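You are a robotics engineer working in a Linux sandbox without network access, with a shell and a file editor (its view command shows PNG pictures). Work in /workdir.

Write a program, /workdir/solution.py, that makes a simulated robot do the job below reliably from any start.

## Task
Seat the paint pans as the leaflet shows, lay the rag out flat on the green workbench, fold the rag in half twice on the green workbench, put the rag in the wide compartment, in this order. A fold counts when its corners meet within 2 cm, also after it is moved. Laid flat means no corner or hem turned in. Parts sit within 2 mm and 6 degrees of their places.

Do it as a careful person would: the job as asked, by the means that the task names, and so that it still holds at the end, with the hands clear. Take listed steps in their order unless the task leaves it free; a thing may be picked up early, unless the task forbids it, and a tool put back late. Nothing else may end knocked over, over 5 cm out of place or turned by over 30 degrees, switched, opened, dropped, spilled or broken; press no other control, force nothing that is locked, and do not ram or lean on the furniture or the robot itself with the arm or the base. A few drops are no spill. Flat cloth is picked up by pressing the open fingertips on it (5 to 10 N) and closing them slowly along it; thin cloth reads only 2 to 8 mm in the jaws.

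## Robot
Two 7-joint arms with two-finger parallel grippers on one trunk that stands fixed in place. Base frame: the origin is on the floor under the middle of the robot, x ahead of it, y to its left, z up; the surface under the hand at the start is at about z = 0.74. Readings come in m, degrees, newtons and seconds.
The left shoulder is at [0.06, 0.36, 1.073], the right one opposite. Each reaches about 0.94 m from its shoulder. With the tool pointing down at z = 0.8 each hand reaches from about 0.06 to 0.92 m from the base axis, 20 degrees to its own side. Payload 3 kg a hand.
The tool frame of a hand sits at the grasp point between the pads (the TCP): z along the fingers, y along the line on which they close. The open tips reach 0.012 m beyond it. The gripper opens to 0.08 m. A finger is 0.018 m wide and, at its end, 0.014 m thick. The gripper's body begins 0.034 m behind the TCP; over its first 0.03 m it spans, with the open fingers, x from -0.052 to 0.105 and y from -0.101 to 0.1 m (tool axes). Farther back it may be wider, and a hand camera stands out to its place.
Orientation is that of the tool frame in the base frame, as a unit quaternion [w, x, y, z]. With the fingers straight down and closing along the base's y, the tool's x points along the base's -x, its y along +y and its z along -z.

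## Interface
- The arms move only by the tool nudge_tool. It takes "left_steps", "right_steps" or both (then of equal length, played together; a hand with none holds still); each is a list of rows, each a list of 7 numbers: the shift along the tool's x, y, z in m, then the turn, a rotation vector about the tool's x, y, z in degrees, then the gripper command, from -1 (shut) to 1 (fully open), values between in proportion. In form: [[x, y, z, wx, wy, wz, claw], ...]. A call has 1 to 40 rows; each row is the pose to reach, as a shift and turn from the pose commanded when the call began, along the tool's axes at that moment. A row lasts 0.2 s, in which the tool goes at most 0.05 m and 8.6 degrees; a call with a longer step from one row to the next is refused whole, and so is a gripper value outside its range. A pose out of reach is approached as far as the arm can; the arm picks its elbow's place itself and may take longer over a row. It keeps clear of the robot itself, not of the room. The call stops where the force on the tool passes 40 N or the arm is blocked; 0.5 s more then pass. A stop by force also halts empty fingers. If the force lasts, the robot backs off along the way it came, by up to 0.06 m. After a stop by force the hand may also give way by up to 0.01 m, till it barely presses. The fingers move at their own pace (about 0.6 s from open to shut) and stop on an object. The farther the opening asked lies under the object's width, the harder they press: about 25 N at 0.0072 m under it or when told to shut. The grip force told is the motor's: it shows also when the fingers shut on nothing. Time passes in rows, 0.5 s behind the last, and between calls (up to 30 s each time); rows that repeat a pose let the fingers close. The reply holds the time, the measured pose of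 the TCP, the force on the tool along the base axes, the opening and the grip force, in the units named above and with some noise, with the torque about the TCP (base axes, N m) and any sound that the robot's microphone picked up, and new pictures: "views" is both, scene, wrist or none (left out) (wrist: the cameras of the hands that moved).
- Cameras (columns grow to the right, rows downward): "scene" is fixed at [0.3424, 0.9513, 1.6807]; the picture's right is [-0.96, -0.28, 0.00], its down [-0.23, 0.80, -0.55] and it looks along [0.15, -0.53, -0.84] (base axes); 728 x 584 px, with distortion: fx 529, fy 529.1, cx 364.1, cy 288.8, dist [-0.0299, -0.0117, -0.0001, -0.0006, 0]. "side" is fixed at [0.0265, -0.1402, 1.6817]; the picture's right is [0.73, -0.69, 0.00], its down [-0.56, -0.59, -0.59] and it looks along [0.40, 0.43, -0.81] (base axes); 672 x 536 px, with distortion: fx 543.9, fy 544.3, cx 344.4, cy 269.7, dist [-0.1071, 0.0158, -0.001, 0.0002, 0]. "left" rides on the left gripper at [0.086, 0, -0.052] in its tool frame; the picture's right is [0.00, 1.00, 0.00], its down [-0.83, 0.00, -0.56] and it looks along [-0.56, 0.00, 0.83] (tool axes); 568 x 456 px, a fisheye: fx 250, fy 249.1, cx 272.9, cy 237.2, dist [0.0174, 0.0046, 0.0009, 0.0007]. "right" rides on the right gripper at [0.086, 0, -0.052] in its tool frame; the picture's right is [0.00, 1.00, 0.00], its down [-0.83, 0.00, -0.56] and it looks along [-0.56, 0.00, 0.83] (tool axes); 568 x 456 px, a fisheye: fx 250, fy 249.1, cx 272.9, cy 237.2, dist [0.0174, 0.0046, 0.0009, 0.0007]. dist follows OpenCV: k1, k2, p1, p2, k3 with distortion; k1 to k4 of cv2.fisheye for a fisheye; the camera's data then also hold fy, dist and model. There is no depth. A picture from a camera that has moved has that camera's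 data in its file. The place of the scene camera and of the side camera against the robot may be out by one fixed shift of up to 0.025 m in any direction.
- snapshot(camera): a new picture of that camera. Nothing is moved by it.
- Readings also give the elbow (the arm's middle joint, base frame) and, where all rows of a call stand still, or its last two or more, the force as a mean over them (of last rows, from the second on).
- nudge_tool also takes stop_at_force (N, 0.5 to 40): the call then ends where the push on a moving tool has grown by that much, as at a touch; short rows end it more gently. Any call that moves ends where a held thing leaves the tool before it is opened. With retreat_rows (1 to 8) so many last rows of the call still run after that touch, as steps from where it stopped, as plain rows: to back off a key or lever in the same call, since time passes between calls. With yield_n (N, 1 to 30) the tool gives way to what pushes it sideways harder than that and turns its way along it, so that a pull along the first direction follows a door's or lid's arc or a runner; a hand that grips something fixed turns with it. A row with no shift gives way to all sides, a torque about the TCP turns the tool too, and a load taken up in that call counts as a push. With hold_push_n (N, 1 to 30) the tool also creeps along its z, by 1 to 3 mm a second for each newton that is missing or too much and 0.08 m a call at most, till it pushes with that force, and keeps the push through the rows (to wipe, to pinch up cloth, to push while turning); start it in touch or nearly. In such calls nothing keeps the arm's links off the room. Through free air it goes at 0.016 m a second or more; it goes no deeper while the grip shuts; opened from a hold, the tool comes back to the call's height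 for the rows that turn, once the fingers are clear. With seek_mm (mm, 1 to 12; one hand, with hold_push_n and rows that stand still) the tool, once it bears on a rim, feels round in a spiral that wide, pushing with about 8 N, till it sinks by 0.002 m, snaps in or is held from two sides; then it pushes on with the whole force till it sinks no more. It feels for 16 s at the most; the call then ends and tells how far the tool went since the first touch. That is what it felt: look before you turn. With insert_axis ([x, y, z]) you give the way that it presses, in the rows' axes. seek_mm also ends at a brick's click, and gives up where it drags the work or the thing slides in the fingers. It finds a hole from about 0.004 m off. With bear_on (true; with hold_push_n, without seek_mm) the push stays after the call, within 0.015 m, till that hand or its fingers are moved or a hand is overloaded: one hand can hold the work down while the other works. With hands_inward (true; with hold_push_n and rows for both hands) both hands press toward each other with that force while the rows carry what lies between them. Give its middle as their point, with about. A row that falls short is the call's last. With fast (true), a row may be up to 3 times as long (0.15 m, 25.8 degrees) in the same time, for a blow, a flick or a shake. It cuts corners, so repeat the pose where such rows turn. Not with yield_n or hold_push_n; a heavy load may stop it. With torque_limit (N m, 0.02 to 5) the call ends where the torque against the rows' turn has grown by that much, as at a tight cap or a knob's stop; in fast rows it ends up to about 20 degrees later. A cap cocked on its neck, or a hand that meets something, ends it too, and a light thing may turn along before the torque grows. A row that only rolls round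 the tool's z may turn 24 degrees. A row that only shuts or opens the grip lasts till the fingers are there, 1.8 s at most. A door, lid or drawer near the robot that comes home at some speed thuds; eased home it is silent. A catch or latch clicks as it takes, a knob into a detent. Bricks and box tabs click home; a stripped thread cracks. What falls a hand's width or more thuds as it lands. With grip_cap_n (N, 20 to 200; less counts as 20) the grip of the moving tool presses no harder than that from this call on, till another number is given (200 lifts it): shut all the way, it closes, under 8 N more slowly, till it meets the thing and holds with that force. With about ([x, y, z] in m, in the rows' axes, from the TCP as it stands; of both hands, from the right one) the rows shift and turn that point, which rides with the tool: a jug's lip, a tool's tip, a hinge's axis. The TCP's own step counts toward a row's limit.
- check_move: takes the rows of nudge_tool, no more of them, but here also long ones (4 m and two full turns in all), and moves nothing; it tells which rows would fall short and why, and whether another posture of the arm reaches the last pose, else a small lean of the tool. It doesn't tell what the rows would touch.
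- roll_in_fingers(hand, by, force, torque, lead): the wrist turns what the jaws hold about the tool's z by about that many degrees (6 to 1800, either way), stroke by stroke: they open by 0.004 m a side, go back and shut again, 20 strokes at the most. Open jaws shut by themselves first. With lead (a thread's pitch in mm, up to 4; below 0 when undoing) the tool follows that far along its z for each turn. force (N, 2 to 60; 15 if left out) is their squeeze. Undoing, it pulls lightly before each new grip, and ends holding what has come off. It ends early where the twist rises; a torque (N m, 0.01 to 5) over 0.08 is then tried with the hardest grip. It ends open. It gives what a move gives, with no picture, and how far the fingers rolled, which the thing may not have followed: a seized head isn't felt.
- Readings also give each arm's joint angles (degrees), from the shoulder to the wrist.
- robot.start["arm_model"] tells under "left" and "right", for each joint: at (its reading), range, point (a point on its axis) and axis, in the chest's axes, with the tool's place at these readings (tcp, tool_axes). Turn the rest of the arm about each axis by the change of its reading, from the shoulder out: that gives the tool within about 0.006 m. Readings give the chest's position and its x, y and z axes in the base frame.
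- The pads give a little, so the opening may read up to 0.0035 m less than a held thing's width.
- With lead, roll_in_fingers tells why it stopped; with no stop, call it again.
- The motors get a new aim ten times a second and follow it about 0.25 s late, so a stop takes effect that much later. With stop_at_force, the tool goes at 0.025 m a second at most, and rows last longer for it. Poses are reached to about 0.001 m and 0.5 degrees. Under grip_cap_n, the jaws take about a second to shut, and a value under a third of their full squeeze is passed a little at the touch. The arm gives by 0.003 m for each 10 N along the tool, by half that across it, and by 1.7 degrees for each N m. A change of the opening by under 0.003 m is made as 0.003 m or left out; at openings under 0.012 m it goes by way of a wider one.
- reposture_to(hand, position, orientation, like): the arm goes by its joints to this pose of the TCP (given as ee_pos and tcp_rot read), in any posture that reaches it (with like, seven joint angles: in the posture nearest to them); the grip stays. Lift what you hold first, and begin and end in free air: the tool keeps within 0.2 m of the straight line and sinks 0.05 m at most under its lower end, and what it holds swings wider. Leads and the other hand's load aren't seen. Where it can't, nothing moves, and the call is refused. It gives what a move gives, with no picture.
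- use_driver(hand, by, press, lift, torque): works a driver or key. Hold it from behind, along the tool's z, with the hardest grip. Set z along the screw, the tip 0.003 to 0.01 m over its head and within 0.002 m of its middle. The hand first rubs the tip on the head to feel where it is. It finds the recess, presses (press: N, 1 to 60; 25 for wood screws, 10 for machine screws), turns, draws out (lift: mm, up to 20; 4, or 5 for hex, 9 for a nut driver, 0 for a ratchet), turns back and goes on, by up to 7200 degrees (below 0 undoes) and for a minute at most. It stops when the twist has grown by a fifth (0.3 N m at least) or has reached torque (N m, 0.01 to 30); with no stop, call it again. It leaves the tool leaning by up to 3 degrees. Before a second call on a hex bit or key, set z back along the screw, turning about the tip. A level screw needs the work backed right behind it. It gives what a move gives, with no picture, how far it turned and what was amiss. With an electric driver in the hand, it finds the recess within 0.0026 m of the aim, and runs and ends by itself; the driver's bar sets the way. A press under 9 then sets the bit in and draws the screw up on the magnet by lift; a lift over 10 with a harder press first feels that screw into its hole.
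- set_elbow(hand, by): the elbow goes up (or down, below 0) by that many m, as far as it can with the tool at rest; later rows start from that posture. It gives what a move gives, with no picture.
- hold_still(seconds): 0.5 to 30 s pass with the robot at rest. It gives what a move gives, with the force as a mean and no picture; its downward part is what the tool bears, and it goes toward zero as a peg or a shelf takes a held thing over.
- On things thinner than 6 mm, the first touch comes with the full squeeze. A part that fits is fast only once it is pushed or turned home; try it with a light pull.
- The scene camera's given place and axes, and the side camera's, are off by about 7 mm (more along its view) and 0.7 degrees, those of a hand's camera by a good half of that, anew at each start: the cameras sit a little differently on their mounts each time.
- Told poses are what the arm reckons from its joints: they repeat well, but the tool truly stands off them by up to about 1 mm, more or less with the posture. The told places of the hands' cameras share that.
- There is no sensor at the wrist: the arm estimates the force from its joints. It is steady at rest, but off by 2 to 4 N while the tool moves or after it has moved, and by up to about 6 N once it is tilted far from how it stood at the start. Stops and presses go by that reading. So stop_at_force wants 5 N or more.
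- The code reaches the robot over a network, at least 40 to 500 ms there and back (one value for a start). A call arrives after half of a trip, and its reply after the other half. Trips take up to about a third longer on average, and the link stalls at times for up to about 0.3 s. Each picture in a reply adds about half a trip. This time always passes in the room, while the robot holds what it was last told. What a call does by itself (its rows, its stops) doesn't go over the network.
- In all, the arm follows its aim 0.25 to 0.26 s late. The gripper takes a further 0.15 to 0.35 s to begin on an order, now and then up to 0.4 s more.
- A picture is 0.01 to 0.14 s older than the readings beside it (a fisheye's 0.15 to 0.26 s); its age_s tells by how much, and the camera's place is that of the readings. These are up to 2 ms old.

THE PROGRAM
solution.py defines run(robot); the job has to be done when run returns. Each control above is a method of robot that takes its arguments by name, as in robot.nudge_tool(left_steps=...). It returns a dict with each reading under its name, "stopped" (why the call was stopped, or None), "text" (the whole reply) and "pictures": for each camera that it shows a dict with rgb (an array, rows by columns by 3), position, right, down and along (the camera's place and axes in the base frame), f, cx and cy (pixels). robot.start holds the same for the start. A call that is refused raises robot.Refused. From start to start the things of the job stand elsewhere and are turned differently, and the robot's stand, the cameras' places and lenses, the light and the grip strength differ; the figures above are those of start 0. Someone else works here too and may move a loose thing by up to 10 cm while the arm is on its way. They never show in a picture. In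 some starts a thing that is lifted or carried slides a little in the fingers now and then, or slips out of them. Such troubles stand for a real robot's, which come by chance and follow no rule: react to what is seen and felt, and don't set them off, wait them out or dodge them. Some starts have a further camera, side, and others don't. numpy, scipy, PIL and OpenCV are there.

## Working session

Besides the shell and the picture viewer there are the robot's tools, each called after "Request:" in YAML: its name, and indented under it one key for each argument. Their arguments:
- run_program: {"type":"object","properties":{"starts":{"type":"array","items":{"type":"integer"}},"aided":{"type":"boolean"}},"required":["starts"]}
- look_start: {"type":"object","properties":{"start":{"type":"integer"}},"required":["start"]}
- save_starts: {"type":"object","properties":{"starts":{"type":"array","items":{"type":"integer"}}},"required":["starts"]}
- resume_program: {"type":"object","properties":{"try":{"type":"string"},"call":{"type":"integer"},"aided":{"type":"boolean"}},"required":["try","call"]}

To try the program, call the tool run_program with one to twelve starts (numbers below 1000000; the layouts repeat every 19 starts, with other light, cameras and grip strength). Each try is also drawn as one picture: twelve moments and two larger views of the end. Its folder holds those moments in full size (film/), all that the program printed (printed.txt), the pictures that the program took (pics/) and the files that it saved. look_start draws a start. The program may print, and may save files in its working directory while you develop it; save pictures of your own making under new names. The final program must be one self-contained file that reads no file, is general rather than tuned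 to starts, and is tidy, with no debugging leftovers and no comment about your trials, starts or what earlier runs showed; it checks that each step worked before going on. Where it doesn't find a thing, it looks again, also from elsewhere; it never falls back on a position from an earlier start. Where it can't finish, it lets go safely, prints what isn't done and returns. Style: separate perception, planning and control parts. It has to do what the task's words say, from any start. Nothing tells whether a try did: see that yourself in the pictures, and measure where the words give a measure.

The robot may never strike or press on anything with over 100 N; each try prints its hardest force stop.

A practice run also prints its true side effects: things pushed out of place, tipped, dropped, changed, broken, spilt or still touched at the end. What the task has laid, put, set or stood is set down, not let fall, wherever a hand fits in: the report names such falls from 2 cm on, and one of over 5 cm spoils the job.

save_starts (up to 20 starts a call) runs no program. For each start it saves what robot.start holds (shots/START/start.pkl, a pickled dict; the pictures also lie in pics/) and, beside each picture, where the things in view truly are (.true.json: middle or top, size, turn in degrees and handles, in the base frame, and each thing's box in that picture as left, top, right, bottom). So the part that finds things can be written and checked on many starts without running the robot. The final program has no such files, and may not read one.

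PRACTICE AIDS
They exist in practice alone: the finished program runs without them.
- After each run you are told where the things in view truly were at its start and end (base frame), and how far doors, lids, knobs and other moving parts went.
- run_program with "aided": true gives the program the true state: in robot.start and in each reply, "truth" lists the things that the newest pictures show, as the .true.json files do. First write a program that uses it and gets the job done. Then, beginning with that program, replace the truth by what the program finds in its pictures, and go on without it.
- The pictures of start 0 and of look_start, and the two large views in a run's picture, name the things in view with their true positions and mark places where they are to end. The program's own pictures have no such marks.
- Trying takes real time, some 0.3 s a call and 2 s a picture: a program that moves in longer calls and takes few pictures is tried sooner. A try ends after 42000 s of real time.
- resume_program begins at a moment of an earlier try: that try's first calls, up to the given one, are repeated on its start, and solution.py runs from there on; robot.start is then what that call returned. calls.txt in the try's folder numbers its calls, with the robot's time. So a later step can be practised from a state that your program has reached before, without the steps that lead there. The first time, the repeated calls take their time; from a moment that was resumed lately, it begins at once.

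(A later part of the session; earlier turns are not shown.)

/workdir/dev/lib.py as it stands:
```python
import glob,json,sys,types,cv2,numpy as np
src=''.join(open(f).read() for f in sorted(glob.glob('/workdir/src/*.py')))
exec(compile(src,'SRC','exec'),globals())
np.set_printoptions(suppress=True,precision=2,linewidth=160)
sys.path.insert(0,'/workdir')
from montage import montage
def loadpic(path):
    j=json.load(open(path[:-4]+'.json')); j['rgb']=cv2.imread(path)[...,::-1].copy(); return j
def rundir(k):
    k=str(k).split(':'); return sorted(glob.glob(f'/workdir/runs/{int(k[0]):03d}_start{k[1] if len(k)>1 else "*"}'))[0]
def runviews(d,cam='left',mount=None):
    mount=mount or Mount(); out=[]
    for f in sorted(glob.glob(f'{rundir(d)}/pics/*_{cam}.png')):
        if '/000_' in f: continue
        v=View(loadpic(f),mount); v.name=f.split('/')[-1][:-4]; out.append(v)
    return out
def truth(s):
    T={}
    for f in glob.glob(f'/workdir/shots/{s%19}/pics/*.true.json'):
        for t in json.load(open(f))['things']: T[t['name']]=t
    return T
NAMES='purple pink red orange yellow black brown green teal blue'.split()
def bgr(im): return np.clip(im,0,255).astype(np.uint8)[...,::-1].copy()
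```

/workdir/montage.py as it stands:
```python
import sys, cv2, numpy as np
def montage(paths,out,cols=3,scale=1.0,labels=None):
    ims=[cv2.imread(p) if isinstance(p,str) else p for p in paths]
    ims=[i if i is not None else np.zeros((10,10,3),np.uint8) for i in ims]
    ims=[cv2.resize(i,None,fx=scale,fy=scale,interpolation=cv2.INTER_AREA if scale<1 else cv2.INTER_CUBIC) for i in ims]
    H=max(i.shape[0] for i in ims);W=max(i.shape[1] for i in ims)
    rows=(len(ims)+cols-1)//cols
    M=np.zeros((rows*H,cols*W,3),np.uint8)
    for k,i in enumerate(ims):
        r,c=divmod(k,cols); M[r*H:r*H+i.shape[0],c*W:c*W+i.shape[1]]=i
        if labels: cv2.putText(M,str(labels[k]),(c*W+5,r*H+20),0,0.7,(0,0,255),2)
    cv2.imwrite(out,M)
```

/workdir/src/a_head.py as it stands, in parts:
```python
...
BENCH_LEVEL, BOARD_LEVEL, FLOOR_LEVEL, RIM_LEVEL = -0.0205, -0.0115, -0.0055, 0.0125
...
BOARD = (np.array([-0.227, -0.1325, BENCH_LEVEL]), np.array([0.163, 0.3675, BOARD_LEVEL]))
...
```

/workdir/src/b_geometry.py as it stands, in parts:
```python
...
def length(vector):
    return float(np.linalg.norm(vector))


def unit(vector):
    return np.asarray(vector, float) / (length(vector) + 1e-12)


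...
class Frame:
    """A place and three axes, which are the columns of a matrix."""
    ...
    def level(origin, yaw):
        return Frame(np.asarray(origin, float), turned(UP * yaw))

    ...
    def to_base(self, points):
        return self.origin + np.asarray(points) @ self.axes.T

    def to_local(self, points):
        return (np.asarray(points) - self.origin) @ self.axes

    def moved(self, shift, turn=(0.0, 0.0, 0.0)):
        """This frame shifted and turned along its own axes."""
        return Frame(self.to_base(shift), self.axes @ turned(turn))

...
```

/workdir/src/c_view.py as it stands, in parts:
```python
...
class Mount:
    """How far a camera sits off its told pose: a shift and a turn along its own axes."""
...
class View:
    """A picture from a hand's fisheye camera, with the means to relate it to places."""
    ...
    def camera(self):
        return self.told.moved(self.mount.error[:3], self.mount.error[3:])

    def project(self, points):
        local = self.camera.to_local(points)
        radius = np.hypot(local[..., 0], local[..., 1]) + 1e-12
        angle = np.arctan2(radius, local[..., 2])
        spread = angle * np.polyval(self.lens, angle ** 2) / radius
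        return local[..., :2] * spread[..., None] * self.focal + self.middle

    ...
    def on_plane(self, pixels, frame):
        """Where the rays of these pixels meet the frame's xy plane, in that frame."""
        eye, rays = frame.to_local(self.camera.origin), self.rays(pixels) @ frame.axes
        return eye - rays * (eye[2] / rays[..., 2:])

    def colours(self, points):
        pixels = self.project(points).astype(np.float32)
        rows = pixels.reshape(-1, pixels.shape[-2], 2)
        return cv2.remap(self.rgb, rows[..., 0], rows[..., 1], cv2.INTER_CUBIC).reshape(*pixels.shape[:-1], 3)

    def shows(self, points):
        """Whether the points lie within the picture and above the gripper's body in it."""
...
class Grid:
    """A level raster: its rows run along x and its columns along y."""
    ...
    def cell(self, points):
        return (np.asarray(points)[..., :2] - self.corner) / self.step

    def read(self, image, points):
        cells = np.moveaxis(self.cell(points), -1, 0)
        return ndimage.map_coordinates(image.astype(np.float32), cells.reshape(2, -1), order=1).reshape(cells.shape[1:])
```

View /workdir/v/a.png

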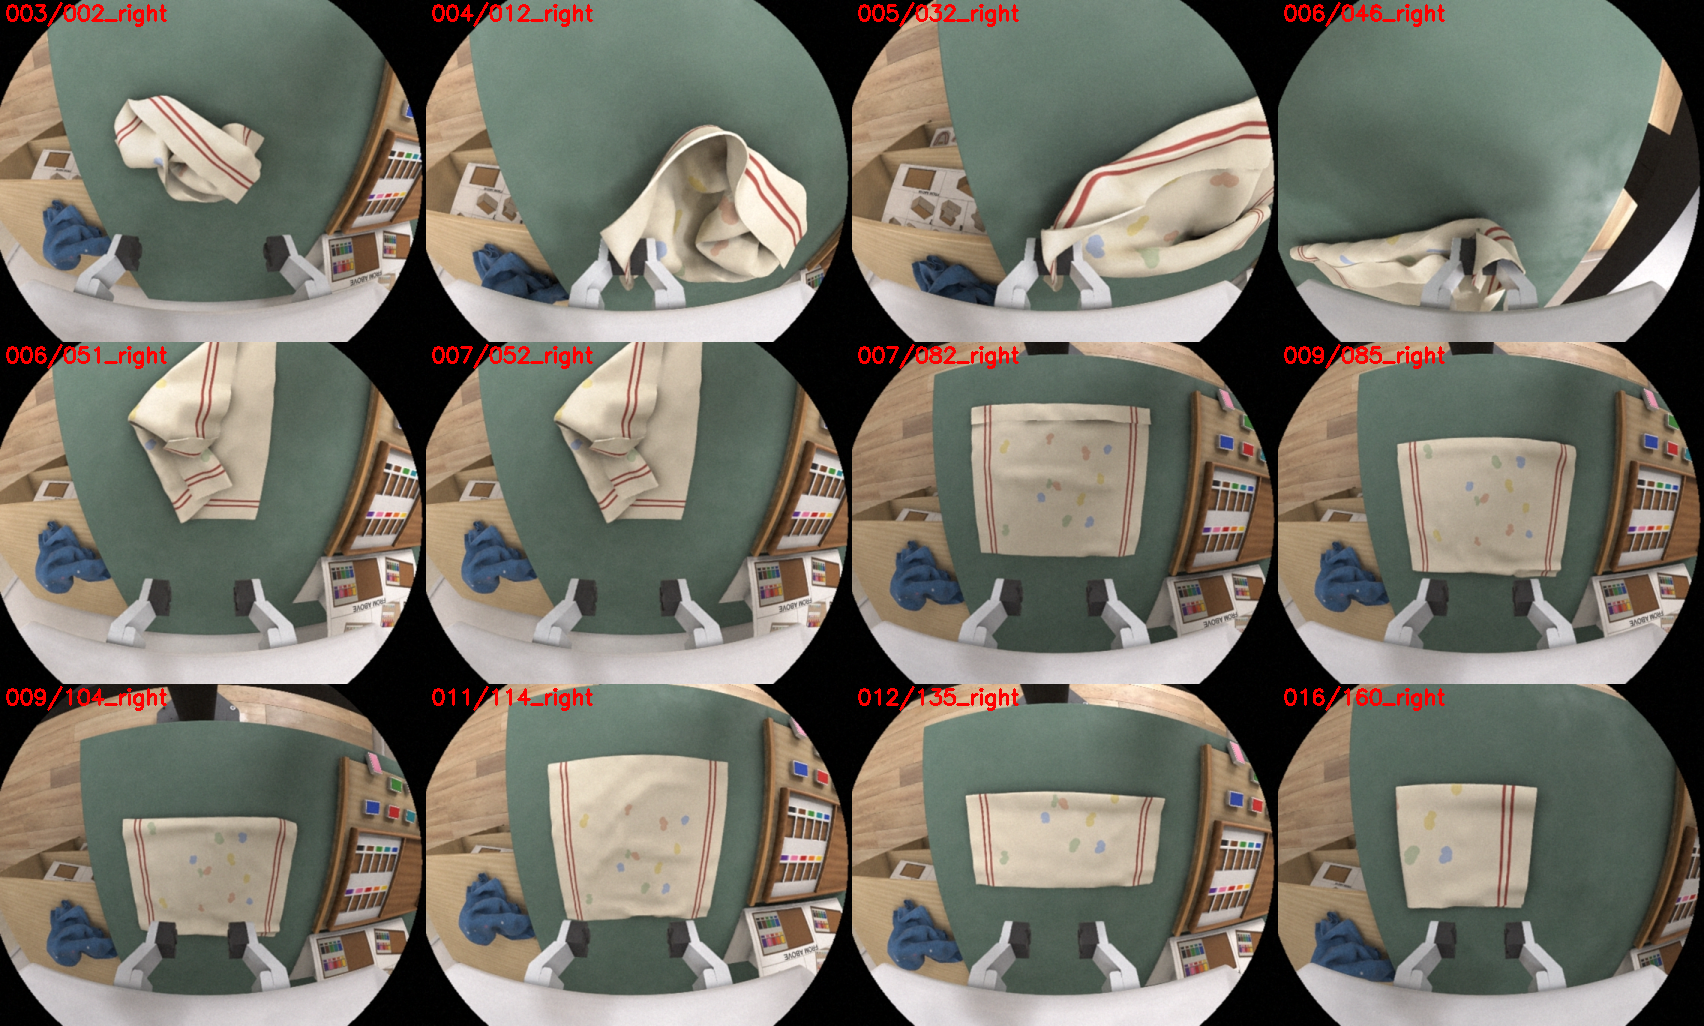

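```bash
cd /workdir; cat > src/e_rag.py <<'E'


# ======================================================================================
# Perception: the bench and the rag
# ======================================================================================

@dataclass(frozen=True)
class Area:
    """A level rectangle, between two corners in a frame."""
    frame: Frame
    low: np.ndarray
    high: np.ndarray

    @property
    def z(self):
        return float(self.frame.origin[2])

    def place(self, x, y):
        return self.frame.to_base([x, y, 0.0])

    def holds(self, points, margin=0.0):
        local = self.frame.to_local(points)[..., :2]
        return ((local > self.low + margin) & (local < self.high - margin)).all(-1)


def warmth(image):
    """Below zero for the green bench, above zero for cream cloth and wood."""
    return (2 * image[..., 0] - image[..., 1] - image[..., 2]) / (image.sum(-1) + 10)


def disc(radius):
    return cv2.getStructuringElement(cv2.MORPH_ELLIPSE, (2 * radius + 1,) * 2)


def largest_patch(mask):
    labels, count = ndimage.label(mask)
    return labels == 1 + np.bincount(labels.ravel(), minlength=2)[1:].argmax() if count else mask


def find_bench(view, board):
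    """The free part of the bench's top beside the paint board, or None."""
    frame = board.moved([0.0, BOARD[0][1], BENCH_LEVEL])
    grid = Grid(frame.to_base([0.0, -0.3, 0.0]), 0.55, frame.origin[2], 0.003)
    points = grid.points()
    local = frame.to_local(points)
    image = view.colours(points)
    green = (image[..., 1] > 1.08 * image[..., 0]) & (image[..., 1] > 0.98 * image[..., 2])
    green = (green & view.shows(points) & (local[..., 1] < 0)).astype(np.uint8)
    green = largest_patch(cv2.morphologyEx(green, cv2.MORPH_OPEN, disc(3)) > 0)
    if green.sum() * grid.step ** 2 < 0.1:
        return None
    return Area(frame, np.percentile(local[green, :2], 0.3, axis=0), np.array([local[green, 0].max(), 0.0]))


@dataclass(frozen=True)
class Corner:
    """A point of the rag's outline, with the directions in which its two sides leave it.

    Its trust, from 0 to 1, tells how much it looks like a true corner that lies open.
    """
    point: np.ndarray
    sides: np.ndarray
    trust: float

    @property
    def inward(self):
        return unit(self.sides.sum(0))

    @property
    def angle(self):
        return float(np.degrees(np.arccos(np.clip(self.sides[0] @ self.sides[1], -1, 1))))


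class Cloth:
    """The rag as one picture from above shows it, laid onto a level just over the bench."""

    STEP = 0.001

    def __init__(self, view, area, thickness=0.002):
        self.grid = Grid(view.camera.origin, 0.4, area.z + thickness, self.STEP)
        points = self.grid.points()
        image = view.colours(points)
        local = view.camera.to_local(points)
        seen = view.shows(points) & (local[..., 1] < 0.3 * local[..., 2]) & area.holds(points, 0.004)
        warm = cv2.GaussianBlur(warmth(image), (0, 0), 1.0)
        bench = seen & (warm <= np.percentile(warm[seen], 35))
        mask = (seen & (warm > np.median(warm[bench]) + 0.115)).astype(np.uint8)
        mask = largest_patch(cv2.morphologyEx(mask, cv2.MORPH_OPEN, disc(2)) > 0).astype(np.uint8)
        self.mask = self._sharpened(mask, image[..., 0], seen)
        red = (image[..., 0] - image[..., 1]) / (image.sum(-1) + 10)
        self.stripes = self.mask & (red > 0.085)
        self.size = float(self.mask.sum()) * self.STEP ** 2
        self.cut_off = bool((cv2.dilate(self.mask.astype(np.uint8), disc(3)).astype(bool) & ~seen).any())
        outlines = cv2.findContours(self.mask.astype(np.uint8), cv2.RETR_EXTERNAL, cv2.CHAIN_APPROX_NONE)[0]
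        self.outline = self._resampled(max(outlines, key=len)[:, 0, ::-1]) if self.size > 0.002 else None

    @property
    def middle(self):
        return self.grid.place(ndimage.center_of_mass(self.mask))[:2]

    @staticmethod
    def _sharpened(mask, shade, seen):
        """Mends the notches of paint stains, and puts the edge midway between cloth and bench."""
        def local_mean(weights, spread):
            weights = weights.astype(np.float32)
            return cv2.GaussianBlur(shade * weights, (0, 0), spread) / (cv2.GaussianBlur(weights, (0, 0), spread) + 1e-6)

        hull = cv2.morphologyEx(mask, cv2.MORPH_CLOSE, disc(18))
        core, near = cv2.erode(mask, disc(3)) > 0, cv2.dilate(hull, disc(3)) > 0
        cloth, bench = local_mean(core, 12), local_mean(seen & ~near, 12)
        mask = core | (near & seen & (shade > bench + 0.42 * (cloth - bench)))
        return ndimage.binary_fill_holes(largest_patch(cv2.morphologyEx(mask.astype(np.uint8), cv2.MORPH_OPEN, disc(1)) > 0))

    def _resampled(self, cells):
        """The outline as points a step apart."""
        points = ndimage.gaussian_filter1d(self.grid.place(cells)[:, :2], 1.5, axis=0, mode="wrap")
        way = np.concatenate([[0.0], np.cumsum(np.linalg.norm(np.diff(points, axis=0), axis=1))])
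        return np.transpose([np.interp(np.arange(0, way[-1], self.STEP), way, values) for values in points.T])

    def covers(self, points):
        return float(self.grid.read(self.mask, np.asarray(points)).mean())

    def corners(self):
        """The places where the outline juts out."""
        ahead, behind = (np.roll(self.outline, shift, axis=0) - self.outline for shift in (-28, 28))
        sharpness = (ahead * behind).sum(1) / np.linalg.norm(ahead, axis=1) / np.linalg.norm(behind, axis=1)
        juts = self.grid.read(self.mask, self.outline + (ahead + behind) / 4) > 0.5
        sharpness = np.where(juts, sharpness, -1.0)
        peaks = (sharpness == ndimage.maximum_filter1d(sharpness, 41, mode="wrap")) & (sharpness > -0.75)
        return [self._corner(index) for index in np.flatnonzero(peaks)]

    def _corner(self, index):
        middles, sides, bends = [], [], []
        for way in (1, -1):
            run = self.outline.take(index + way * np.arange(5, 46), axis=0, mode="wrap")
            _, spreads, axes = np.linalg.svd(run - run.mean(0))
            middles.append(run.mean(0))
            sides.append(axes[0] * np.sign(axes[0] @ (run[-1] - run[0])))
            bends.append(spreads[1] / np.sqrt(len(run)))
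        point = self.outline[index]
        steps = np.linalg.lstsq(np.transpose([sides[0], -sides[1]]), middles[1] - middles[0], rcond=None)[0]
        crossing = middles[0] + steps[0] * sides[0]
        blunt = length(crossing - point)
        corner = Corner(crossing if blunt < 0.006 else point, np.array(sides), 0.0)
        square = np.exp(-(max(0.0, corner.angle - 92, 0.5 * (84 - corner.angle)) / 16) ** 2)
        crisp = np.exp(-(max(bends) / 0.003) ** 2 - (max(0.0, blunt - 0.003) / 0.008) ** 2)
        stripe = max(self._stripe_along(corner.point, a, b) for a, b in (sides, sides[::-1]))
        return replace(corner, trust=float(square * crisp * (0.35 + 0.65 * stripe)))

    def _stripe_along(self, point, side, other):
        """How fully a stripe runs beside this side of a corner, as it does along a hem."""
        across = unit(other - (other @ side) * side)
        spots = (point + np.linspace(0.012, 0.045, 12)[:, None, None] * side
                 + np.linspace(0.006, 0.05, 45)[:, None] * across)
        red = self.grid.read(self.stripes, spots) > 0.5
        return float((red[:, 8:32].any(1) & ~red[:, :4].any(1)).mean())

    def box(self):
        """The corners of the least rectangle round the rag."""
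        return cv2.boxPoints(cv2.minAreaRect((self.outline * 1000).astype(np.float32))).astype(float) / 1000

    def quad(self):
        """The four points of the outline that lie farthest toward the corners of its box, in turn."""
        box = self.box()
        ways = [unit(box[k] - box[k - 1]) + unit(box[k] - box[(k + 1) % 4]) for k in range(4)]
        return np.array([self.outline[(self.outline @ way).argmax()] + 0.0007 * way for way in ways])
E
cat > dev/ragdraw.py <<'E'
def draw(view,cloth,truth=None,label='',half=.26,extra=None):
    c=cloth.middle if cloth.outline is not None else view.camera.origin[:2]
    g=Grid(c,half,cloth.grid.z,.001); im=bgr(view.colours(g.points()))
    P=lambda p: tuple(int(round(v)) for v in g.cell(np.asarray(p))[::-1])
    if cloth.outline is not None:
        for p in cloth.outline[::3]: cv2.circle(im,P(p),0,(255,255,0),-1)
        for k in cloth.corners():
            for s in k.sides: cv2.line(im,P(k.point),P(k.point+.03*s),(0,0,255),1)
            cv2.putText(im,'%.2f'%k.trust,P(k.point-.02*k.inward+[0,-.015]),0,.55,(0,255,255),2)
    if truth is not None:
        for i,t in enumerate(truth):
            q=view.on_plane(view.project(np.array(t)),Frame.level([0,0,g.z],0))
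            cv2.circle(im,P(q),4,(255,0,255),-1); cv2.putText(im,'%d:%d'%(i,round((t[2]-.74)*1e3)),P(q+[.018,0,0]),0,.45,(255,0,255),1)
    for p,col in extra or []: cv2.circle(im,P(p),7,col,2)
    cv2.putText(im,label,(4,18),0,.6,(255,255,255),2)
    return im[::-1,::-1].copy() if False else im
E
cat > /tmp/t.py <<'E'
exec(open('/workdir/dev/lib.py').read()); exec(open('/workdir/dev/ragdraw.py').read())
import time
L=['003/002_right','006/051_right','007/082_right','009/085_right','009/104_right','011/114_right','012/135_right','016/160_right']
board=Frame.level([.547,.4305,.7605],0); ims=[]
for l in L:
    v=View(loadpic('runs/%s_start1/pics/%s.png'%tuple(l.split('/'))),Mount())
    a=find_bench(v,board); print(l,None if a is None else (a.place(*a.low),a.place(*a.high)),end=' ')
    a=Area(board.moved([0,BOARD[0][1],BENCH_LEVEL]),np.array([-.262,-.49]),np.array([.5,0]))
    t=time.time(); c=Cloth(v,a); q=c.quad(); print('%.2fs'%(time.time()-t),c.size/.315**2,c.cut_off,np.linalg.norm(q-np.roll(q,1,0),axis=1)*1e3)
    ims.append(draw(v,c,label=l,half=.22))
montage(ims,'v/a.png',4,1)
E
python /tmp/t.py
```

```text
003/002_right (array([ 0.33, -0.19,  0.74]), array([1.1 , 0.3 , 0.74])) 0.35s 0.24503905265810025 False [185.29  97.   189.75 119.96]
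006/051_right (array([ 0.36, -0.19,  0.74]), array([1.1 , 0.3 , 0.74])) 0.28s 0.40741748551272355 True [267.06 214.04 188.08 124.89]
007/082_right (array([ 0.3 , -0.19,  0.74]), array([1.01, 0.3 , 0.74])) 0.27s 0.8500075585789871 False [304.93 273.65 306.97 277.26]
009/085_right (array([ 0.29, -0.19,  0.74]), array([0.88, 0.3 , 0.74])) 0.26s 0.7892668178382463 True [248.22 306.62 249.73 309.78]
009/104_right (array([ 0.29, -0.19,  0.74]), array([0.86, 0.3 , 0.74])) 0.28s 0.6084857646762408 True [189.27 305.81 196.87 305.79]
011/114_right (array([ 0.3 , -0.19,  0.74]), array([0.89, 0.3 , 0.74])) 0.28s 0.9158881330309901 True [307.15 293.13 295.49 299.28]
012/135_right (array([ 0.3 , -0.19,  0.74]), array([0.93, 0.3 , 0.74])) 0.28s 0.4851599899218946 False [317.43 152.01 313.86 148.36]
016/160_right (array([ 0.3 , -0.19,  0.74]), array([0.82, 0.3 , 0.74])) 0.27s 0.2538070042831947 False [161.5  161.34 156.39 152.85]
```

View /workdir/v/a.png

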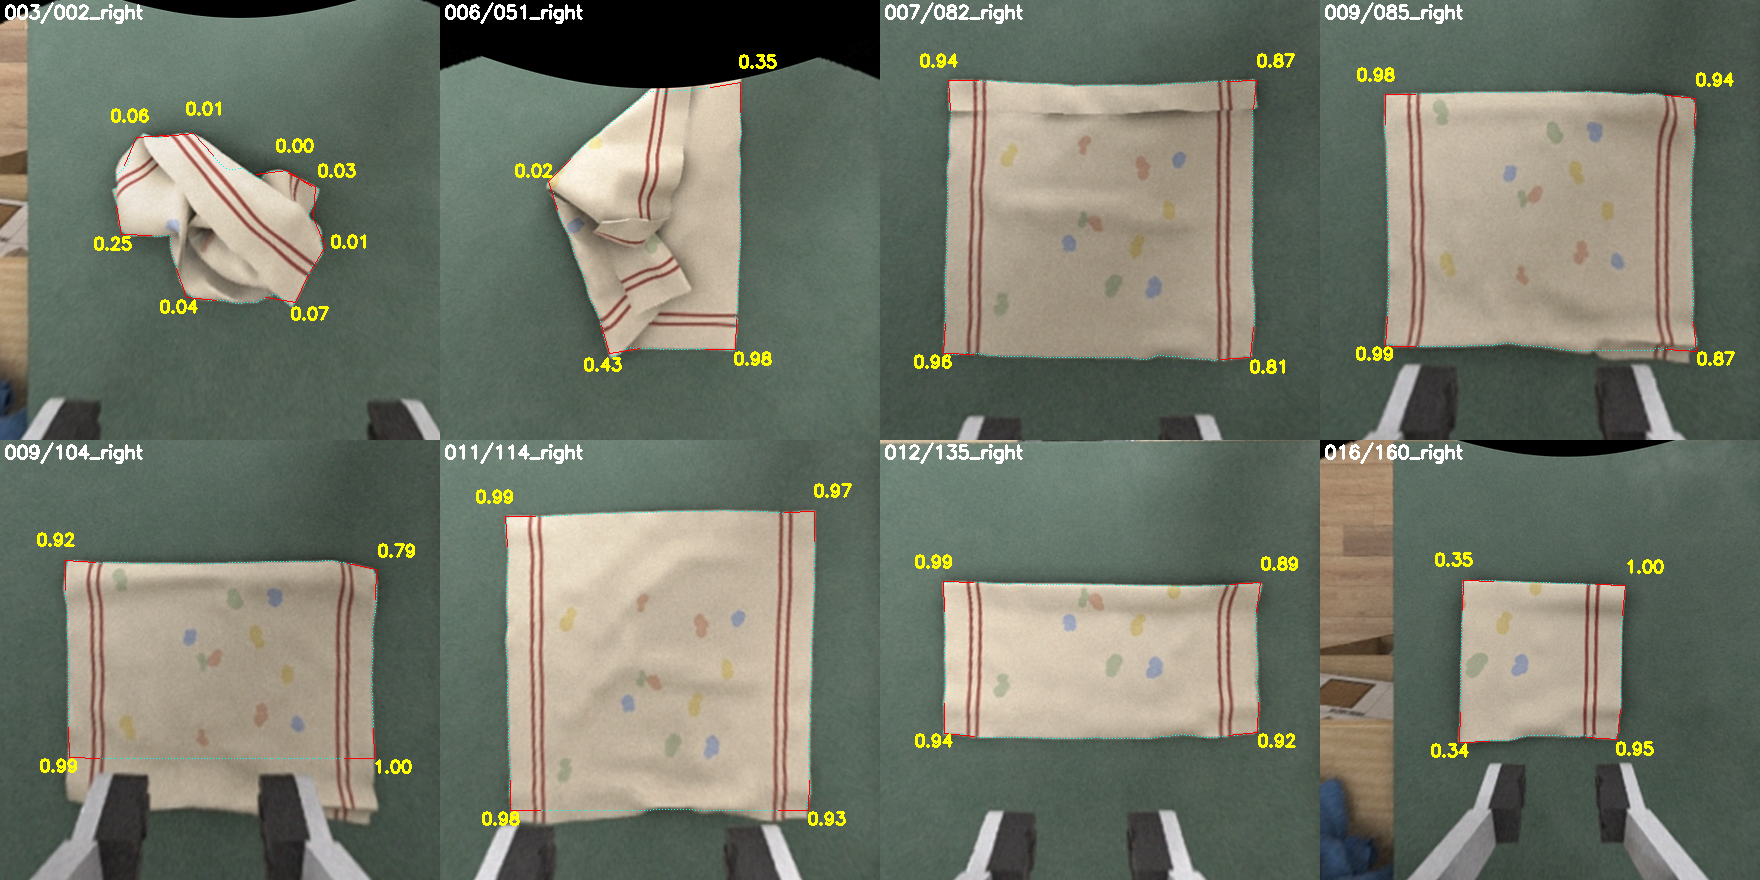

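```bash
cd /workdir; ls runs/012_start1 | grep -v pkl | tr '\n' ' '; for r in 011 012 016; do f=$(ls runs/${r}_start1/*.py 2>/dev/null | head -1); echo "== $r $f"; [ -n "$f" ] && sed -n '/^def run/,$p' $f | cut -c1-260; done; cat runs/012_start1/printed.txt | grep -E "rag|d01" | cut -c1-170; cat runs/016_start1/printed.txt | grep -E "rag|d01" | cut -c1-170; grep " rag " runs/011_start1/printed.txt | tail -1
```

```text
calls.txt film film.png pics printed.txt solution.py == 011 runs/011_start1/solution.py
def run(robot):
    b=Bot(robot); b.look('right')
    c=np.array(b.tr['own_corners']); m=np.array(b.tr['centre'])
    P,mid,half,yaw=hem(b,c[3],c[0],m,0.022,0.027)
    half=0.126
    both(b,[(*mid,0.9,yaw)],half)
    pinch3(b,P,0.042); b.look('left'); b.look('right')
    both(b,[(*mid,0.80),(0.5,0.05,1.05),(0.32,0.05,1.06)],half,step=0.025); b.look('left'); b.last=robot.hold_still(seconds=1.0)
    both(b,[(0.33,0.05,1.035),(0.43,0.05,1.0)],half,step=0.015);b.look('left')
    both(b,[(0.53,0.05,0.90),(0.66,0.05,0.79),(0.69,0.05,0.77),(0.69,0.05,0.76)],half,step=0.02); b.look('left'); b.look('right')
    spread(b,['left','right'],(1,0),0.05); b.look('left'); b.look('right')
    both(b,[(0.715,0.05,0.85)],half)
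    b.go(left=[([0.45,0.3,1.0],down(-60))],right=[([0.58,0.04,0.98],down(0,15))]); b.look('right')
== 012 runs/012_start1/solution.py
def run(robot):
    b=Bot(robot); b.look('right')
    c=np.array(b.tr['own_corners']); m=np.array(b.tr['centre'])
    P,mid,half,yaw=hem(b,(c[3]+c[2])/2,(c[0]+c[1])/2,m,0.022,0.0)
    both(b,[(*mid,0.9,yaw)],half)
    pinch3(b,P,0.05); b.look('left'); b.look('right')
    y=mid[1]
    both(b,[(*mid,0.80),(*mid,0.92),(0.66,y,0.92)],half,step=0.02); b.look('left');meet(b)
    both(b,[(0.64,y,0.90),(0.56,y,0.865)],half,step=0.015);b.look('left');meet(b)
    both2(b,[(0.49,y,0.80,0,10),(0.44,y,0.77,0,20)],half,(-1,0)); b.look('left'); meet(b)
    both2(b,[(0.435,y,0.77,0,20,G(0.02)),(0.425,y,0.772,0,20,G(0.03)),(0.42,y,0.775,0,20,G(0.03))],half,(-1,0)); b.look('left'); meet(b)
    both2(b,[(0.39,y,0.80,0,20),(0.39,y,0.87,0,0)],half,(-1,0)); b.look('left'); meet(b)
    b.go(left=[([0.45,0.3,1.0],down(-60))],right=[([0.52,0.04,0.95],down(0,15))]); b.look('right')
== 016 runs/016_start1/solution.py
def run(robot):
    b=Bot(robot); b.look('right')
    c=np.array(b.tr['own_corners']); m=np.array(b.tr['centre'])
    x,y=0.508,c[:,1].mean(); half=0.056; f=(0,-1); S=12; Y=-90
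    b.go(right=[([0.40,-0.05,0.9],down(0))]); b.go(left=[([0.66,0.2,0.9],down(-180))])
    both3(b,[(x,y,0.85,Y,0,1)],0.09,f,S); b.st('left');b.st('right')
    both3(b,[(x,y,0.80,Y,0,1),(x,y,0.762,Y,0,1)],half,f,S); b.st('left');b.st('right'); print(b.last['text'][-300:])
    pinch4(b,['left','right']); b.look('right'); b.look('left'); b.look('scene')
    both3(b,[(x,y,0.80,Y,0),(x,y,0.92,Y,0),(x,y+0.08,0.92,Y,0)],half,f,S); b.look('right'); meet(b)
    both3(b,[(x,y+0.06,0.89,Y,0),(x,y-0.02,0.855,Y,0)],half,f,S,step=0.015); b.look('right'); meet(b)
    both3(b,[(x,y-0.09,0.80,Y,10),(x,y-0.14,0.775,Y,18)],half,f,S); b.look('right'); meet(b)
    both3(b,[(x,y-0.145,0.775,Y,18,G(0.02)),(x,y-0.155,0.777,Y,18,G(0.03)),(x,y-0.16,0.78,Y,18),(x,y-0.19,0.80,Y,18),(x,y-0.19,0.87,Y,0)],half,f,S)
    b.go(left=[([0.66,0.1,0.95],),([0.5,0.3,0.95],down(-90))]); b.go(right=[([x+0.02,y-0.07,0.88],down(0,15))]); b.look('right');meet(b)
1 right rag [[0.744, -0.099, 0.741], [0.431, -0.103, 0.741], [0.427, 0.213, 0.741], [0.74, 0.204, 0.741]] 0.97 0.757
2 left rag [[0.725, -0.105, 0.741], [0.452, -0.103, 0.741], [0.448, 0.214, 0.741], [0.719, 0.211, 0.741]] 0.87 0.767
3 right rag [[0.725, -0.105, 0.741], [0.452, -0.103, 0.741], [0.448, 0.214, 0.741], [0.719, 0.211, 0.741]] 0.87 0.767
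4 left rag [[0.667, -0.104, 0.763], [0.657, -0.101, 0.761], [0.658, 0.215, 0.761], [0.679, 0.207, 0.763]] 0.1 0.918
   d01 11 d32 23 d03 311 d12 316 d02 319 d13 309
5 left rag [[0.616, -0.106, 0.743], [0.613, -0.102, 0.741], [0.616, 0.213, 0.741], [0.622, 0.207, 0.741]] 0.22 0.867
   d01 5 d32 8 d03 313 d12 315 d02 319 d13 309
6 left rag [[0.583, -0.106, 0.743], [0.581, -0.102, 0.741], [0.581, 0.215, 0.741], [0.583, 0.21, 0.743]] 0.49 0.773
   d01 5 d32 6 d03 316 d12 317 d02 321 d13 312
7 left rag [[0.582, -0.107, 0.743], [0.58, -0.103, 0.741], [0.581, 0.214, 0.741], [0.583, 0.209, 0.743]] 0.5 0.755
   d01 5 d32 6 d03 316 d12 317 d02 321 d13 312
8 left rag [[0.582, -0.107, 0.743], [0.58, -0.103, 0.741], [0.581, 0.214, 0.741], [0.583, 0.209, 0.743]] 0.5 0.755
   d01 5 d32 6 d03 316 d12 317 d02 321 d13 312
9 right rag [[0.582, -0.107, 0.743], [0.58, -0.103, 0.741], [0.581, 0.214, 0.741], [0.583, 0.209, 0.743]] 0.5 0.755
1 right rag [[0.582, -0.107, 0.743], [0.58, -0.103, 0.741], [0.581, 0.214, 0.741], [0.583, 0.209, 0.743]] 0.5 0.755
2 right rag [[0.581, -0.073, 0.743], [0.578, -0.072, 0.741], [0.591, 0.166, 0.741], [0.591, 0.16, 0.743]] 0.39 0.774
3 left rag [[0.581, -0.073, 0.743], [0.578, -0.072, 0.741], [0.591, 0.166, 0.741], [0.591, 0.16, 0.743]] 0.39 0.774
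4 scene rag [[0.581, -0.073, 0.743], [0.578, -0.072, 0.741], [0.591, 0.166, 0.741], [0.591, 0.16, 0.743]] 0.39 0.774
5 right rag [[0.587, 0.113, 0.778], [0.583, 0.121, 0.775], [0.59, 0.122, 0.778], [0.585, 0.144, 0.781]] 0.06 0.932
   d01 9 d32 23 d03 31 d12 8 d02 9 d13 24
6 right rag [[0.59, 0.07, 0.741], [0.583, 0.088, 0.741], [0.59, 0.091, 0.742], [0.585, 0.097, 0.741]] 0.12 0.871
   d01 19 d32 8 d03 27 d12 8 d02 21 d13 9
7 right rag [[0.592, 0.022, 0.741], [0.585, 0.033, 0.742], [0.591, 0.037, 0.744], [0.585, 0.039, 0.746]] 0.22 0.792
   d01 13 d32 7 d03 19 d12 7 d02 15 d13 7
8 right rag [[0.592, 0.019, 0.741], [0.585, 0.031, 0.742], [0.592, 0.034, 0.744], [0.585, 0.036, 0.746]] 0.26 0.761
   d01 14 d32 8 d03 19 d12 8 d02 15 d13 6
10 right rag [[0.744, -0.099, 0.741], [0.431, -0.103, 0.741], [0.427, 0.213, 0.741], [0.74, 0.204, 0.741]] 0.97 0.757
```

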